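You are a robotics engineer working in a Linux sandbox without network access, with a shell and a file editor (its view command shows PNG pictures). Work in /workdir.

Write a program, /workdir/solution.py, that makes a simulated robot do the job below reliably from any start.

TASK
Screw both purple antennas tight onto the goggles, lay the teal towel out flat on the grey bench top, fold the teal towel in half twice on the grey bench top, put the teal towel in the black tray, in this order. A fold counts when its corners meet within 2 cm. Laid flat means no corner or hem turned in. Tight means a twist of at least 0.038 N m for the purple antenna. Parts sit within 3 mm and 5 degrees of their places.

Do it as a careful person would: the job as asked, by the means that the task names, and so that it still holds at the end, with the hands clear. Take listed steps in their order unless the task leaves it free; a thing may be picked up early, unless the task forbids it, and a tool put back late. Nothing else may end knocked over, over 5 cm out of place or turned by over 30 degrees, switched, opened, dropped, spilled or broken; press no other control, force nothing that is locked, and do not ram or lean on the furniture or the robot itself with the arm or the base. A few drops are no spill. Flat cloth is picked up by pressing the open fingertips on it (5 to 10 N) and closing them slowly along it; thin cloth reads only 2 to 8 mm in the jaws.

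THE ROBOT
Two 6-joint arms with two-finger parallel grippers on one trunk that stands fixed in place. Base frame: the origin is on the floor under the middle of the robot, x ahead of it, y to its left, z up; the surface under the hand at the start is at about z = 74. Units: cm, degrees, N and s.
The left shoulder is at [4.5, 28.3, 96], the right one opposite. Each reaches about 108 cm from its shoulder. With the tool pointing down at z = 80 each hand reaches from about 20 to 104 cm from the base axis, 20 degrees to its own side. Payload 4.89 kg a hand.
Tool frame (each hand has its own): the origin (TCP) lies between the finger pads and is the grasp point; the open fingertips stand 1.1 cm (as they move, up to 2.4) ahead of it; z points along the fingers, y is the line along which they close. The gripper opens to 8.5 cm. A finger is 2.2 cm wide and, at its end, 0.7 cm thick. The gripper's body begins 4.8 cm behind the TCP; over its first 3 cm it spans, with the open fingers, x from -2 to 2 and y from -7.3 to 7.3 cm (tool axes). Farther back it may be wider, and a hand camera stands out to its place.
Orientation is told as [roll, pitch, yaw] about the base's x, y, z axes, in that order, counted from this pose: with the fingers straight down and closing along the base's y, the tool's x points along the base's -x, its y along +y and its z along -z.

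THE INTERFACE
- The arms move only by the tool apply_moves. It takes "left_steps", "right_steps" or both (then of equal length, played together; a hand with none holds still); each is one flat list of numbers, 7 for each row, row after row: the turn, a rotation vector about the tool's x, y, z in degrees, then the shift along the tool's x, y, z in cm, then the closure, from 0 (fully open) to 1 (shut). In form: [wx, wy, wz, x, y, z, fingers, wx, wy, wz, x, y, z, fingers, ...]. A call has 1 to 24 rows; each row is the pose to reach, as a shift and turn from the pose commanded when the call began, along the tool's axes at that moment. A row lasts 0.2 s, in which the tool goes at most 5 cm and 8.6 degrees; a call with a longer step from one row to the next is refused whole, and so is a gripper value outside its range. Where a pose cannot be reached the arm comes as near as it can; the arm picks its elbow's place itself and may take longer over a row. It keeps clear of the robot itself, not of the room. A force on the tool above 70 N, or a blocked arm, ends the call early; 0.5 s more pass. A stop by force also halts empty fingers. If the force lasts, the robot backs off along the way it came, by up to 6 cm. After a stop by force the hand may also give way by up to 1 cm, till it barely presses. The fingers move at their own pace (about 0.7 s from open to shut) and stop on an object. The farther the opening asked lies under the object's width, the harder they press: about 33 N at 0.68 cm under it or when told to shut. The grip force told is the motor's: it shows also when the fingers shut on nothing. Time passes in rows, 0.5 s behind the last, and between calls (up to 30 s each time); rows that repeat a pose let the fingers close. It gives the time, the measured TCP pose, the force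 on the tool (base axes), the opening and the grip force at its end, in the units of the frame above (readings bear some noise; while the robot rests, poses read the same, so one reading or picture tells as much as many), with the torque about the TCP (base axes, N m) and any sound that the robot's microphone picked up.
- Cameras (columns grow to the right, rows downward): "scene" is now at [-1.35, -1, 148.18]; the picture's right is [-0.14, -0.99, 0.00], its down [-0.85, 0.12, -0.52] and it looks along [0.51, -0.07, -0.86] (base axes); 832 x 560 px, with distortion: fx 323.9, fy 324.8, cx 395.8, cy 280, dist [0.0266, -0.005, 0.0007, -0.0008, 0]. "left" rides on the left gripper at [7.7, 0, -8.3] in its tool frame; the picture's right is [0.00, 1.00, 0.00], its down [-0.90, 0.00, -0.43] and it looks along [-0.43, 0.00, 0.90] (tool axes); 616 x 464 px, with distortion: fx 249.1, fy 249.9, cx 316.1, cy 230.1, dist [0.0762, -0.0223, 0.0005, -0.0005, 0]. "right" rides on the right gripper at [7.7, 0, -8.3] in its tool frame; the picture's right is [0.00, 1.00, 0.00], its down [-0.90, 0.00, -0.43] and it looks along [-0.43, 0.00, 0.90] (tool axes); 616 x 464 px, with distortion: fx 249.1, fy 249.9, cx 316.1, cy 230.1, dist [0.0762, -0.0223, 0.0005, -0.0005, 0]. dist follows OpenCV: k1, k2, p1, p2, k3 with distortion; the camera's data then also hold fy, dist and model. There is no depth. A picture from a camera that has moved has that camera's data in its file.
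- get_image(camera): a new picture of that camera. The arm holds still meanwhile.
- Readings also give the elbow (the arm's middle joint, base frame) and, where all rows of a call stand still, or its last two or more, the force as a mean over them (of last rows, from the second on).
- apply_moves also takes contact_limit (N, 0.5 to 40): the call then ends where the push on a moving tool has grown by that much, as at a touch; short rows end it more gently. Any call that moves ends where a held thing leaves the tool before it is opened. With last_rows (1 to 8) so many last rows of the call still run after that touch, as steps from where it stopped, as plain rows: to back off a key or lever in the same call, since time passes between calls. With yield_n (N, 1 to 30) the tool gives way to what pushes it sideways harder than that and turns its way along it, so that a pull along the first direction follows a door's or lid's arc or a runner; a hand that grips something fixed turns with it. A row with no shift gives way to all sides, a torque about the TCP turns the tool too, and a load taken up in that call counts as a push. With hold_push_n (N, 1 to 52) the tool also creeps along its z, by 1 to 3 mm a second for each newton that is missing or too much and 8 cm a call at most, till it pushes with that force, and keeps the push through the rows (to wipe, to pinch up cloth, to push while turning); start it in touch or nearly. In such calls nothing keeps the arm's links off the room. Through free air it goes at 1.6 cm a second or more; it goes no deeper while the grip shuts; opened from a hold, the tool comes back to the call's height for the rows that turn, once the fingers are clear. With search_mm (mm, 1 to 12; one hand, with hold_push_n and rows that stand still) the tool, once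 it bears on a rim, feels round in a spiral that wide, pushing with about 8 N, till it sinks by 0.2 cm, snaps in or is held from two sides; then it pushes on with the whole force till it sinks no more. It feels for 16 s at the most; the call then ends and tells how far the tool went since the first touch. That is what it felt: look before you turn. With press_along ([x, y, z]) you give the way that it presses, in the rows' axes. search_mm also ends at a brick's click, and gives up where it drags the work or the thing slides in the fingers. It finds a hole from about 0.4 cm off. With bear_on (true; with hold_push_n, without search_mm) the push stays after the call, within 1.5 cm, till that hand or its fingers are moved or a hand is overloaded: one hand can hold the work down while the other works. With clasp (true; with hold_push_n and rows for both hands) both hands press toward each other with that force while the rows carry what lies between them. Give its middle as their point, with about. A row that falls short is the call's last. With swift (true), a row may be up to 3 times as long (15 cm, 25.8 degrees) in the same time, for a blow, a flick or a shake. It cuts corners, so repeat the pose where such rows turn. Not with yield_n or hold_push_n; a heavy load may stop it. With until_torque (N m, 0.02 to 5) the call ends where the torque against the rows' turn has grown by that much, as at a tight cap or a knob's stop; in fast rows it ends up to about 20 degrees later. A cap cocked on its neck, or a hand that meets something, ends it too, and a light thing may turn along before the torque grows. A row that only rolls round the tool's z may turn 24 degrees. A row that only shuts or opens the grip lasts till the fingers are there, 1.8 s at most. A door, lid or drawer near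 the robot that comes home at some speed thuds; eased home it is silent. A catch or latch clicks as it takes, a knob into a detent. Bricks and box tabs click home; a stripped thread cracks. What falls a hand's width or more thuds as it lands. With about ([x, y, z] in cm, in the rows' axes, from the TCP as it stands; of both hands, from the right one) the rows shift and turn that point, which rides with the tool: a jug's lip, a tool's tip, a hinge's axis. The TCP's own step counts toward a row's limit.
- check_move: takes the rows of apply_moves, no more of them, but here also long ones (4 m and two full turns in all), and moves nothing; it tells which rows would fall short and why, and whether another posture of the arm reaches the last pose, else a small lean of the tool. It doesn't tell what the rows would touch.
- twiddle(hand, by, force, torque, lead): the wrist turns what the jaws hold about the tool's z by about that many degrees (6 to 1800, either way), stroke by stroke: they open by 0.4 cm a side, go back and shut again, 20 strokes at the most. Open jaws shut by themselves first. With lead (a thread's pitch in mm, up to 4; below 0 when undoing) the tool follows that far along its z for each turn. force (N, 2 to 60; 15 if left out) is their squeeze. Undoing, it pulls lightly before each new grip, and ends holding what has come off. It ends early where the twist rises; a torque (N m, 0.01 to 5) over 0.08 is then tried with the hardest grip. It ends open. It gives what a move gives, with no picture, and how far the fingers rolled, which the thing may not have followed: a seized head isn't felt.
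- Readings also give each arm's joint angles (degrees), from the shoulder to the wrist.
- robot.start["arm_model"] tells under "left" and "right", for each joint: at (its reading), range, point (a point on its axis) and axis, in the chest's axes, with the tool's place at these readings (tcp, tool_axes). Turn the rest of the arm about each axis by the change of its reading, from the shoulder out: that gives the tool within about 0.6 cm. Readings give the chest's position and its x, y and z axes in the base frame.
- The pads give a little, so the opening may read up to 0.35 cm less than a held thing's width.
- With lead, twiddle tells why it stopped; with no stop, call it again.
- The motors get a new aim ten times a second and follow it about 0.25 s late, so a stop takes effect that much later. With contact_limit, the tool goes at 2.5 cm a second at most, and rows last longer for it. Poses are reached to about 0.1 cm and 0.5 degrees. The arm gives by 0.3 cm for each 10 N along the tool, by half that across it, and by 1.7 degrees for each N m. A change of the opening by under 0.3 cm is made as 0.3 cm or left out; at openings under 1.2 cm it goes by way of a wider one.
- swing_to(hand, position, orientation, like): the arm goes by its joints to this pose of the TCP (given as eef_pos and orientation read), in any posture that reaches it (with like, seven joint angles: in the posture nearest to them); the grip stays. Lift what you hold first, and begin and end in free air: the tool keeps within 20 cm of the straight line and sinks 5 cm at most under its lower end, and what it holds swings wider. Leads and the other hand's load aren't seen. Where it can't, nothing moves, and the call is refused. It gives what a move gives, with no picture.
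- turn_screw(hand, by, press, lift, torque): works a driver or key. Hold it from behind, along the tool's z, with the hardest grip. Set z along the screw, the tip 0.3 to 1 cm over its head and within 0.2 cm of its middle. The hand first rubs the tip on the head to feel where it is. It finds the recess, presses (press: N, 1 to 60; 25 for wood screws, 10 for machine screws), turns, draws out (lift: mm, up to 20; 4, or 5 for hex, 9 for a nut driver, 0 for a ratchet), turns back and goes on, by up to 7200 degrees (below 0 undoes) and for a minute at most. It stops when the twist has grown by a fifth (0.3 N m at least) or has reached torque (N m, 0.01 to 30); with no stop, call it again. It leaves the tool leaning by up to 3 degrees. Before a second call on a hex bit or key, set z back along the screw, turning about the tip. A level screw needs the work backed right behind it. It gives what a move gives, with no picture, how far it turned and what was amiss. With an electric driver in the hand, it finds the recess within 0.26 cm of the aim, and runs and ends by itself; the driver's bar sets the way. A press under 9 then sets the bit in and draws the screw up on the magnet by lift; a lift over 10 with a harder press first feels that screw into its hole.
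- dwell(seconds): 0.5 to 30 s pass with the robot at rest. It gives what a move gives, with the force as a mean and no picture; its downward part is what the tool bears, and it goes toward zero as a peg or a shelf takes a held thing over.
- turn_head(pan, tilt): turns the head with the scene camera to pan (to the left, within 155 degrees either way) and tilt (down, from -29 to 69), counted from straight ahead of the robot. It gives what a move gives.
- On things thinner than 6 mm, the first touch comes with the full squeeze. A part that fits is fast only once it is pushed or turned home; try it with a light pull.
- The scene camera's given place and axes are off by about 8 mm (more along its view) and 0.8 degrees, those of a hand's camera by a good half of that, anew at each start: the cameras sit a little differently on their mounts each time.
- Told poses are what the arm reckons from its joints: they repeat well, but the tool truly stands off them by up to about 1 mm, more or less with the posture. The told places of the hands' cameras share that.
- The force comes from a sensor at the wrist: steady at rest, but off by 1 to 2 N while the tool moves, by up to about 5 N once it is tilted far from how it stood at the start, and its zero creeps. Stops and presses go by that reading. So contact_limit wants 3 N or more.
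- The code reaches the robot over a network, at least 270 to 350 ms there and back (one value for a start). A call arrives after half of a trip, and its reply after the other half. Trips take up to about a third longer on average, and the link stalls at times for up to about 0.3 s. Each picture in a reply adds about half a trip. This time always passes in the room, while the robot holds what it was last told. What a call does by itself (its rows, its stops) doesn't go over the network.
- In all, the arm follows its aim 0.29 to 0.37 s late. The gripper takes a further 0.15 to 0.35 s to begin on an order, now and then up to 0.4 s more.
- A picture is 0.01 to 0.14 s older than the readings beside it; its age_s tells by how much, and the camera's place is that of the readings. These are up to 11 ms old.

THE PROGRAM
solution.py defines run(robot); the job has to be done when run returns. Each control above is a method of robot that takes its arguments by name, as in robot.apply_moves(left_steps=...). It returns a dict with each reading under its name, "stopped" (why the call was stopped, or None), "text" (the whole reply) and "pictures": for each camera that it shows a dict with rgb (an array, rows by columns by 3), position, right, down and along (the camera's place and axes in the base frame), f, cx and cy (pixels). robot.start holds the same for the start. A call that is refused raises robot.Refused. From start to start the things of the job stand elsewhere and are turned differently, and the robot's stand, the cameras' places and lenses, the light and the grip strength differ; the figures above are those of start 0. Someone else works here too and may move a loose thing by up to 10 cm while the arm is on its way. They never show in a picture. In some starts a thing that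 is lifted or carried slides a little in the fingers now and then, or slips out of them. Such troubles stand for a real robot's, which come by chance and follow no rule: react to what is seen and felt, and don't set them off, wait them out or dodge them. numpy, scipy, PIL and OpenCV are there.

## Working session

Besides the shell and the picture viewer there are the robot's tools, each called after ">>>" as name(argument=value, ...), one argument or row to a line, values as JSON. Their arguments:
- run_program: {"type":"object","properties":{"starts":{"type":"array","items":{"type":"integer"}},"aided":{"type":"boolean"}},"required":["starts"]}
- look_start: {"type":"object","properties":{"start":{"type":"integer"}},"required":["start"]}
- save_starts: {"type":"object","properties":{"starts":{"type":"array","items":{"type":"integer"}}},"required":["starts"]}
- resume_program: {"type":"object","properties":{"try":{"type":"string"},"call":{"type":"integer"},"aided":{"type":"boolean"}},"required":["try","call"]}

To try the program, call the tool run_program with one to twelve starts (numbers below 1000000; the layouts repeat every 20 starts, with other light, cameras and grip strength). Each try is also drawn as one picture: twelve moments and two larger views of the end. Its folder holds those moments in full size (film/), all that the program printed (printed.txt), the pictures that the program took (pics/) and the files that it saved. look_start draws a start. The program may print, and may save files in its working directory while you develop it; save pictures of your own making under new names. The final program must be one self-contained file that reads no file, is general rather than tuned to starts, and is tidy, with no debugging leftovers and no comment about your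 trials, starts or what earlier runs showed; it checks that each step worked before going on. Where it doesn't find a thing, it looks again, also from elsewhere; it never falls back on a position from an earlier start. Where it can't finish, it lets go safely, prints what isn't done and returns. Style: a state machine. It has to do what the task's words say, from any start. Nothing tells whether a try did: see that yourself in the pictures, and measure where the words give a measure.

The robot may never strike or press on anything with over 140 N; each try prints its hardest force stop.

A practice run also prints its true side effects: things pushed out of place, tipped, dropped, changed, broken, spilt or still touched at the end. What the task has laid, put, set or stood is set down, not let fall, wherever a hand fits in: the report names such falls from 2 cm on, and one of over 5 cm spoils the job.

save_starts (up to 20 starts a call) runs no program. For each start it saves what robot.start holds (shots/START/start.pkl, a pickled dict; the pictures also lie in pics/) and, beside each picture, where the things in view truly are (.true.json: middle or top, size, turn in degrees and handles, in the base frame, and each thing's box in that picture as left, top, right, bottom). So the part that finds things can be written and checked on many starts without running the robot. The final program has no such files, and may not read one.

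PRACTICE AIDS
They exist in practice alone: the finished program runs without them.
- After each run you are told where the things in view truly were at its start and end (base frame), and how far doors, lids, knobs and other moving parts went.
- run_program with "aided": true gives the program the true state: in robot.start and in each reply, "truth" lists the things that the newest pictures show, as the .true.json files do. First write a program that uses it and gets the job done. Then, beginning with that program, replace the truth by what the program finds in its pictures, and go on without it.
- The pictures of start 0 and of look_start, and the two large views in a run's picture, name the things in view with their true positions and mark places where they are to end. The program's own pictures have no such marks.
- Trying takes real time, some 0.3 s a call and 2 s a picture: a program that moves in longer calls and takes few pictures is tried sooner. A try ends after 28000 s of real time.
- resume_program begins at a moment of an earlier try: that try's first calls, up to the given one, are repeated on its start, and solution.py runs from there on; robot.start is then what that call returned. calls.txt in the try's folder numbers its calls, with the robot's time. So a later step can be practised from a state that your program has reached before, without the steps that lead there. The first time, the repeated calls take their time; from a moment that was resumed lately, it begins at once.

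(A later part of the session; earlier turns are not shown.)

>>> run_program(
  starts=[0,3,5,6,7,10,11,13,14,15,16,17],
  aided=true,
)

```text
start 0: the program ran to its end; ended at 255 s after 122 calls; force stops 0; side effects: none; picture: runs/071_start0/film.png
truly, at the start (base frame, cm): video goggles middle [31.5, -10.3, 76.6], turned 123.0 degrees; purple antenna middle [56.8, -22.8, 74.8], turned 45.0 degrees; purple antenna middle [51.7, -28.4, 74.8], turned 152.0 degrees; teal towel middle [47.5, 4.2, 76.1], its own corners [[45.8, 6.1, 74.3], [38.9, -5.5, 74.7], [64.9, 5.4, 74.3], [40.1, 15.3, 75.2]], 32% lying open; grey bench top top [54.9, 26.0, 74.0], turned -90.0 degrees; black tray top [38.9, -41.8, 74.4], turned -90.0 degrees; antenna holder middle [48.9, -19.0, 74.9], turned -90.0 degrees; black tray middle [38.9, -41.8, 75.7], turned -90.0 degrees
truly, at the end (base frame, cm): video goggles middle [31.5, -10.3, 76.6], turned 123.0 degrees; purple antenna middle [56.8, -22.8, 74.8], turned 45.0 degrees; purple antenna middle [51.7, -28.4, 74.8], turned 152.0 degrees; teal towel middle [56.6, 30.8, 76.1], its own corners [[52.0, 31.7, 74.3], [51.1, 34.3, 74.3], [49.8, 28.7, 74.3], [51.2, 30.2, 74.3]], 20% lying open; grey bench top top [54.9, 26.0, 74.0], turned -90.0 degrees; black tray top [38.9, -41.8, 74.4], turned -90.0 degrees; antenna holder middle [48.9, -19.0, 74.9], turned -90.0 degrees; black tray middle [38.9, -41.8, 75.7], turned -90.0 degrees; folded orange t-shirt middle [40.2, 88.7, 75.0], turned -91.0 degrees
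not done: put the towel in the tray

start 3: the program ran to its end; ended at 394 s after 175 calls; force stops 1, the hardest at 70 N; side effects: none; picture: runs/071_start3/film.png
truly, at the start (base frame, cm): video goggles middle [45.1, -24.2, 76.6], turned 64.0 degrees; purple antenna middle [64.5, -30.9, 74.8], turned -63.0 degrees; purple antenna middle [68.3, -25.8, 74.8], turned 150.0 degrees; teal towel middle [61.2, -1.1, 76.6], its own corners [[60.4, 1.2, 74.3], [52.7, -9.6, 74.7], [68.4, -9.6, 74.8], [55.0, 10.9, 76.0]], 23% lying open; grey bench top top [64.9, 16.0, 74.0], turned -90.0 degrees; black tray top [48.9, -51.8, 74.4], turned -90.0 degrees; antenna holder middle [58.9, -29.0, 74.9], turned -90.0 degrees; black tray middle [48.9, -51.8, 75.7], turned -90.0 degrees
truly, at the end (base frame, cm): video goggles middle [45.1, -24.2, 76.6], turned 64.0 degrees; purple antenna middle [64.5, -30.9, 74.8], turned -63.0 degrees; purple antenna middle [68.3, -25.8, 74.8], turned 150.0 degrees; teal towel middle [50.2, 8.2, 75.3], its own corners [[48.0, 16.1, 74.3], [44.1, 12.6, 74.3], [43.7, 23.3, 74.3], [50.2, 23.7, 74.3]], 30% lying open; grey bench top top [64.9, 16.0, 74.0], turned -90.0 degrees; black tray top [48.9, -51.8, 74.4], turned -90.0 degrees; black tray middle [48.9, -51.8, 75.7], turned -90.0 degrees; folded orange t-shirt middle [49.3, 78.2, 77.1], turned -89.0 degrees; antenna holder middle [58.9, -29.0, 74.9], turned -90.0 degrees; folded orange t-shirt middle [50.2, 78.7, 75.0], turned -91.0 degrees
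not done: put the towel in the tray

start 5: the program ran to its end; ended at 343 s after 161 calls; force stops 0; side effects: none; picture: runs/071_start5/film.png
truly, at the start (base frame, cm): video goggles middle [35.6, -13.6, 76.6], turned 94.0 degrees; purple antenna middle [55.2, -10.1, 74.8], turned 104.0 degrees; purple antenna middle [58.2, -19.3, 74.8], turned -164.0 degrees; teal towel middle [47.8, 11.7, 76.6], its own corners [[46.9, 13.9, 74.3], [39.9, 3.5, 74.6], [53.8, 2.7, 75.3], [40.9, 23.2, 74.3]], 24% lying open; grey bench top top [54.9, 26.0, 74.0], turned -90.0 degrees; black tray top [38.9, -41.8, 74.4], turned -90.0 degrees; antenna holder middle [48.9, -19.0, 74.9], turned -90.0 degrees; black tray middle [38.9, -41.8, 75.7], turned -90.0 degrees
truly, at the end (base frame, cm): video goggles middle [35.6, -13.6, 76.6], turned 94.0 degrees; purple antenna middle [55.2, -10.1, 74.8], turned 104.0 degrees; purple antenna middle [58.2, -19.3, 74.8], turned -164.0 degrees; teal towel middle [54.9, 32.0, 76.7], its own corners [[47.3, 33.4, 74.3], [49.6, 31.1, 74.3], [49.8, 30.0, 74.3], [46.1, 24.7, 74.3]], 17% lying open; grey bench top top [54.9, 26.0, 74.0], turned -90.0 degrees; black tray top [38.9, -41.8, 74.4], turned -90.0 degrees; antenna holder middle [48.9, -19.0, 74.9], turned -90.0 degrees; black tray middle [38.9, -41.8, 75.7], turned -90.0 degrees
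not done: put the towel in the tray

start 6: the program ran to its end; ended at 407 s after 193 calls; force stops 1, the hardest at 70 N; side effects: none; picture: runs/071_start6/film.png
truly, at the start (base frame, cm): video goggles middle [35.1, -13.2, 76.6], turned -1.0 degrees; purple antenna middle [56.4, -17.9, 74.8], turned -121.0 degrees; purple antenna middle [54.5, -13.9, 74.8], turned -132.0 degrees; teal towel middle [47.1, 2.4, 76.3], its own corners [[46.2, 4.3, 74.3], [39.3, -5.7, 74.6], [57.4, -4.8, 77.1], [40.4, 15.1, 74.3]], 24% lying open; grey bench top top [54.9, 26.0, 74.0], turned -90.0 degrees; black tray top [38.9, -41.8, 74.4], turned -90.0 degrees; antenna holder middle [48.9, -19.0, 74.9], turned -90.0 degrees; black tray middle [38.9, -41.8, 75.7], turned -90.0 degrees
truly, at the end (base frame, cm): video goggles middle [35.1, -13.2, 76.6], turned -1.0 degrees; purple antenna middle [56.4, -17.9, 74.8], turned -121.0 degrees; purple antenna middle [54.5, -13.9, 74.8], turned -132.0 degrees; teal towel middle [52.3, 12.9, 75.6], its own corners [[47.0, 26.0, 74.9], [45.1, 4.6, 75.9], [41.2, 8.5, 74.6], [46.7, 27.4, 74.3]], 28% lying open; grey bench top top [54.9, 26.0, 74.0], turned -90.0 degrees; black tray top [38.9, -41.8, 74.4], turned -90.0 degrees; black tray middle [38.9, -41.8, 75.7], turned -90.0 degrees; antenna holder middle [48.9, -19.0, 74.9], turned -90.0 degrees
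not done: put the towel in the tray

start 7: the program ran to its end; ended at 308 s after 139 calls; force stops 0; side effects: none; picture: runs/071_start7/film.png
truly, at the start (base frame, cm): video goggles middle [40.3, -16.4, 76.6], turned -66.0 degrees; purple antenna middle [61.2, -15.4, 74.8], turned -148.0 degrees; purple antenna middle [63.6, -30.1, 74.8], turned 36.0 degrees; teal towel middle [56.4, -2.0, 76.4], its own corners [[54.9, 0.9, 74.3], [48.9, -10.9, 75.0], [63.9, -0.2, 74.3], [48.6, 9.6, 74.3]], 24% lying open; grey bench top top [64.9, 21.0, 74.0], turned -90.0 degrees; black tray top [48.9, -46.8, 74.4], turned -90.0 degrees; antenna holder middle [58.9, -24.0, 74.9], turned -90.0 degrees; black tray middle [48.9, -46.8, 75.7], turned -90.0 degrees
truly, at the end (base frame, cm): video goggles middle [40.3, -16.4, 76.6], turned -66.0 degrees; purple antenna middle [61.2, -15.4, 74.8], turned -148.0 degrees; purple antenna middle [63.6, -30.1, 74.8], turned 36.0 degrees; teal towel middle [55.1, 32.0, 76.1], its own corners [[46.5, 31.8, 74.3], [49.3, 32.8, 74.3], [51.0, 29.6, 74.2], [47.3, 25.0, 74.3]], 22% lying open; grey bench top top [64.9, 21.0, 74.0], turned -90.0 degrees; black tray top [48.9, -46.8, 74.4], turned -90.0 degrees; black tray middle [48.9, -46.8, 75.7], turned -90.0 degrees; antenna holder middle [58.9, -24.0, 74.9], turned -90.0 degrees; folded orange t-shirt middle [49.4, 83.2, 77.1], turned -89.0 degrees; folded orange t-shirt middle [50.2, 83.7, 75.0], turned -91.0 degrees
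not done: put the towel in the tray

start 10: the program ran to its end; ended at 348 s after 157 calls; force stops 0; side effects: none; picture: runs/071_start10/film.png
truly, at the start (base frame, cm): video goggles middle [47.6, -18.3, 76.6], turned -73.0 degrees; purple antenna middle [70.5, -28.8, 74.8], turned 92.0 degrees; purple antenna middle [62.9, -32.0, 74.8], turned -2.0 degrees; teal towel middle [59.3, 8.0, 76.6], its own corners [[56.9, 11.1, 74.3], [52.6, -2.2, 74.7], [64.9, 13.5, 74.4], [52.4, 19.3, 74.3]], 25% lying open; grey bench top top [69.9, 21.0, 74.0], turned -90.0 degrees; black tray top [53.9, -46.8, 74.4], turned -90.0 degrees; antenna holder middle [63.9, -24.0, 74.9], turned -90.0 degrees; black tray middle [53.9, -46.8, 75.7], turned -90.0 degrees
truly, at the end (base frame, cm): video goggles middle [47.6, -18.3, 76.6], turned -73.0 degrees; purple antenna middle [70.5, -28.8, 74.8], turned 92.0 degrees; purple antenna middle [62.9, -32.0, 74.8], turned -2.0 degrees; teal towel middle [59.0, 31.2, 76.5], its own corners [[49.6, 30.5, 74.3], [57.0, 37.1, 74.8], [64.4, 24.0, 74.5], [57.9, 27.4, 74.3]], 20% lying open; grey bench top top [69.9, 21.0, 74.0], turned -90.0 degrees; black tray top [53.9, -46.8, 74.4], turned -90.0 degrees; black tray middle [53.9, -46.8, 75.7], turned -90.0 degrees; antenna holder middle [63.9, -24.0, 74.9], turned -90.0 degrees; folded orange t-shirt middle [54.4, 83.2, 77.1], turned -89.0 degrees; folded orange t-shirt middle [55.2, 83.7, 75.0], turned -91.0 degrees
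not done: put the towel in the tray

start 11: the program ran to its end; ended at 361 s after 169 calls; force stops 0; side effects: none; picture: runs/071_start11/film.png
truly, at the start (base frame, cm): video goggles middle [46.4, -28.5, 76.6], turned -39.0 degrees; purple antenna middle [67.4, -41.8, 74.8], turned 39.0 degrees; purple antenna middle [60.3, -33.3, 74.8], turned 178.0 degrees; teal towel middle [56.3, -2.4, 76.4], its own corners [[55.4, 1.5, 74.3], [49.9, -11.6, 74.5], [63.7, -10.6, 77.6], [49.2, 11.2, 74.3]], 25% lying open; grey bench top top [69.9, 11.0, 74.0], turned -90.0 degrees; black tray top [53.9, -56.8, 74.4], turned -90.0 degrees; antenna holder middle [63.9, -34.0, 74.9], turned -90.0 degrees; black tray middle [53.9, -56.8, 75.7], turned -90.0 degrees
truly, at the end (base frame, cm): video goggles middle [46.4, -28.5, 76.6], turned -39.0 degrees; purple antenna middle [67.4, -41.8, 74.8], turned 39.0 degrees; purple antenna middle [60.3, -33.3, 74.8], turned 178.0 degrees; teal towel middle [65.2, 13.5, 74.3], its own corners [[82.2, 32.3, 74.5], [54.1, 35.8, 74.6], [51.1, -7.6, 74.3], [79.5, -6.3, 74.3]], 91% lying open; grey bench top top [69.9, 11.0, 74.0], turned -90.0 degrees; black tray top [53.9, -56.8, 74.4], turned -90.0 degrees; folded orange t-shirt middle [54.4, 73.2, 77.1], turned -89.0 degrees; black tray middle [53.9, -56.8, 75.7], turned -90.0 degrees; folded orange t-shirt middle [55.2, 73.7, 75.0], turned -91.0 degrees; antenna holder middle [63.9, -34.0, 74.9], turned -90.0 degrees
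not done: lay the towel flat, fold the towel twice, put the towel in the tray

start 13: the program ran to its end; ended at 407 s after 184 calls; force stops 1, the hardest at 70 N; side effects: none; picture: runs/071_start13/film.png
truly, at the start (base frame, cm): video goggles middle [43.9, -18.8, 76.6], turned 122.0 degrees; purple antenna middle [66.5, -29.8, 74.8], turned 18.0 degrees; purple antenna middle [67.0, -21.3, 74.8], turned 93.0 degrees; teal towel middle [55.8, 8.0, 76.5], its own corners [[54.5, 11.2, 74.3], [48.4, -1.1, 74.6], [63.2, -0.5, 75.5], [49.0, 21.0, 74.3]], 25% lying open; grey bench top top [64.9, 21.0, 74.0], turned -90.0 degrees; black tray top [48.9, -46.8, 74.4], turned -90.0 degrees; antenna holder middle [58.9, -24.0, 74.9], turned -90.0 degrees; black tray middle [48.9, -46.8, 75.7], turned -90.0 degrees
truly, at the end (base frame, cm): video goggles middle [43.9, -18.8, 76.6], turned 122.0 degrees; purple antenna middle [66.5, -29.8, 74.8], turned 18.0 degrees; purple antenna middle [67.0, -21.3, 74.8], turned 93.0 degrees; teal towel middle [53.4, 20.0, 75.6], its own corners [[42.1, 25.4, 74.3], [57.4, 37.2, 74.3], [63.6, 28.5, 74.3], [44.2, 21.8, 74.3]], 34% lying open; grey bench top top [64.9, 21.0, 74.0], turned -90.0 degrees; black tray top [48.9, -46.8, 74.4], turned -90.0 degrees; black tray middle [48.9, -46.8, 75.7], turned -90.0 degrees; antenna holder middle [58.9, -24.0, 74.9], turned -90.0 degrees; folded orange t-shirt middle [49.4, 83.2, 77.1], turned -89.0 degrees; folded orange t-shirt middle [50.2, 83.7, 75.0], turned -91.0 degrees
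not done: put the towel in the tray

start 14: the program ran to its end; ended at 324 s after 156 calls; force stops 0; side effects: none; picture: runs/071_start14/film.png
truly, at the start (base frame, cm): video goggles middle [49.6, -26.7, 76.6], turned 130.0 degrees; purple antenna middle [78.3, -28.1, 74.8], turned -80.0 degrees; purple antenna middle [61.1, -37.1, 74.8], turned 40.0 degrees; teal towel middle [68.0, -9.2, 76.5], its own corners [[66.9, -6.7, 74.3], [59.9, -17.9, 74.6], [77.8, -15.8, 74.9], [61.5, 3.0, 74.3]], 26% lying open; grey bench top top [74.9, 11.0, 74.0], turned -90.0 degrees; black tray top [58.9, -56.8, 74.4], turned -90.0 degrees; antenna holder middle [68.9, -34.0, 74.9], turned -90.0 degrees; black tray middle [58.9, -56.8, 75.7], turned -90.0 degrees
truly, at the end (base frame, cm): video goggles middle [49.6, -26.7, 76.6], turned 130.0 degrees; purple antenna middle [78.3, -28.1, 74.8], turned -80.0 degrees; purple antenna middle [61.1, -37.1, 74.8], turned 40.0 degrees; teal towel middle [70.2, 13.1, 74.4], its own corners [[86.6, -6.1, 74.3], [58.7, -9.2, 74.3], [55.2, 34.3, 74.6], [84.1, 33.8, 75.1]], 93% lying open; grey bench top top [74.9, 11.0, 74.0], turned -90.0 degrees; black tray top [58.9, -56.8, 74.4], turned -90.0 degrees; black tray middle [58.9, -56.8, 75.7], turned -90.0 degrees; folded orange t-shirt middle [59.4, 73.2, 77.1], turned -89.0 degrees; folded orange t-shirt middle [60.2, 73.7, 75.0], turned -91.0 degrees; antenna holder middle [68.9, -34.0, 74.9], turned -90.0 degrees
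not done: lay the towel flat, fold the towel twice, put the towel in the tray

start 15: the program ran to its end; ended at 378 s after 182 calls; force stops 0; side effects: none; picture: runs/071_start15/film.png
truly, at the start (base frame, cm): video goggles middle [31.9, -14.1, 76.6], turned 59.0 degrees; purple antenna middle [37.7, -31.7, 74.8], turned -1.0 degrees; purple antenna middle [30.6, -32.5, 74.8], turned 91.0 degrees; teal towel middle [50.1, 7.8, 76.4], its own corners [[48.9, 10.1, 74.3], [41.2, -0.4, 74.9], [56.9, -1.1, 77.0], [43.2, 17.7, 74.3]], 25% lying open; grey bench top top [54.9, 21.0, 74.0], turned -90.0 degrees; black tray top [38.9, -46.8, 74.4], turned -90.0 degrees; antenna holder middle [48.9, -24.0, 74.9], turned -90.0 degrees; black tray middle [38.9, -46.8, 75.7], turned -90.0 degrees
truly, at the end (base frame, cm): video goggles middle [31.9, -14.1, 76.6], turned 59.0 degrees; purple antenna middle [37.7, -31.7, 74.8], turned -1.0 degrees; purple antenna middle [30.6, -32.5, 74.8], turned 91.0 degrees; teal towel middle [55.8, 26.3, 74.3], its own corners [[71.4, 45.8, 75.0], [43.7, 48.4, 74.5], [41.8, 4.7, 74.3], [70.5, 5.7, 74.5]], 94% lying open; grey bench top top [54.9, 21.0, 74.0], turned -90.0 degrees; black tray top [38.9, -46.8, 74.4], turned -90.0 degrees; antenna holder middle [48.9, -24.0, 74.9], turned -90.0 degrees; black tray middle [38.9, -46.8, 75.7], turned -90.0 degrees; folded orange t-shirt middle [39.3, 83.2, 77.1], turned -89.0 degrees; folded orange t-shirt middle [40.2, 83.7, 75.0], turned -91.0 degrees
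not done: lay the towel flat, fold the towel twice, put the towel in the tray

start 16: the program ran to its end; ended at 424 s after 192 calls; force stops 0; side effects: none; picture: runs/071_start16/film.png
truly, at the start (base frame, cm): video goggles middle [39.0, -25.7, 76.6], turned 105.0 degrees; purple antenna middle [56.0, -24.4, 74.8], turned -120.0 degrees; purple antenna middle [48.7, -41.6, 74.8], turned 94.0 degrees; teal towel middle [45.8, -9.3, 76.7], its own corners [[45.2, -7.4, 74.3], [36.9, -17.2, 74.8], [54.7, -9.9, 76.0], [40.6, 4.2, 74.3]], 23% lying open; grey bench top top [59.9, 11.0, 74.0], turned -90.0 degrees; black tray top [43.9, -56.8, 74.4], turned -90.0 degrees; black tray middle [43.9, -56.8, 75.7], turned -90.0 degrees; antenna holder middle [53.9, -34.0, 74.9], turned -90.0 degrees
truly, at the end (base frame, cm): video goggles middle [39.0, -25.7, 76.6], turned 105.0 degrees; purple antenna middle [56.0, -24.4, 74.8], turned -120.0 degrees; purple antenna middle [48.7, -41.6, 74.8], turned 94.0 degrees; teal towel middle [51.7, 13.3, 75.7], its own corners [[55.0, 20.1, 74.3], [45.9, 20.3, 75.2], [38.1, 15.1, 74.3], [61.3, 27.9, 74.3]], 33% lying open; grey bench top top [59.9, 11.0, 74.0], turned -90.0 degrees; black tray top [43.9, -56.8, 74.4], turned -90.0 degrees; folded orange t-shirt middle [44.3, 73.2, 77.1], turned -89.0 degrees; antenna holder middle [53.9, -34.0, 74.9], turned -90.0 degrees; folded orange t-shirt middle [45.2, 73.7, 75.0], turned -91.0 degrees; black tray middle [43.9, -56.8, 75.7], turned -90.0 degrees
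not done: put the towel in the tray

start 17: the program ran to its end; ended at 377 s after 174 calls; force stops 0; side effects: none; picture: runs/071_start17/film.png
truly, at the start (base frame, cm): video goggles middle [35.4, -25.6, 76.6], turned 1.0 degrees; purple antenna middle [46.6, -14.6, 74.8], turned 60.0 degrees; purple antenna middle [57.6, -21.0, 74.8], turned 7.0 degrees; teal towel middle [53.0, -1.1, 76.6], its own corners [[52.4, 1.2, 74.3], [44.0, -9.0, 74.7], [60.8, -0.2, 75.3], [49.3, 14.2, 74.3]], 25% lying open; grey bench top top [59.9, 21.0, 74.0], turned -90.0 degrees; black tray top [43.9, -46.8, 74.4], turned -90.0 degrees; antenna holder middle [53.9, -24.0, 74.9], turned -90.0 degrees; black tray middle [43.9, -46.8, 75.7], turned -90.0 degrees
truly, at the end (base frame, cm): video goggles middle [35.4, -25.6, 76.6], turned 1.0 degrees; purple antenna middle [46.6, -14.6, 74.8], turned 60.0 degrees; purple antenna middle [57.6, -21.0, 74.8], turned 7.0 degrees; teal towel middle [51.6, 12.4, 75.9], its own corners [[49.2, 21.1, 76.0], [45.3, 13.4, 74.3], [40.2, 16.6, 74.3], [53.0, 28.6, 74.3]], 34% lying open; grey bench top top [59.9, 21.0, 74.0], turned -90.0 degrees; black tray top [43.9, -46.8, 74.4], turned -90.0 degrees; black tray middle [43.9, -46.8, 75.7], turned -90.0 degrees; folded orange t-shirt middle [44.3, 83.2, 77.1], turned -89.0 degrees; antenna holder middle [53.9, -24.0, 74.9], turned -90.0 degrees; folded orange t-shirt middle [45.2, 83.7, 75.0], turned -91.0 degrees
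not done: put the towel in the tray
```

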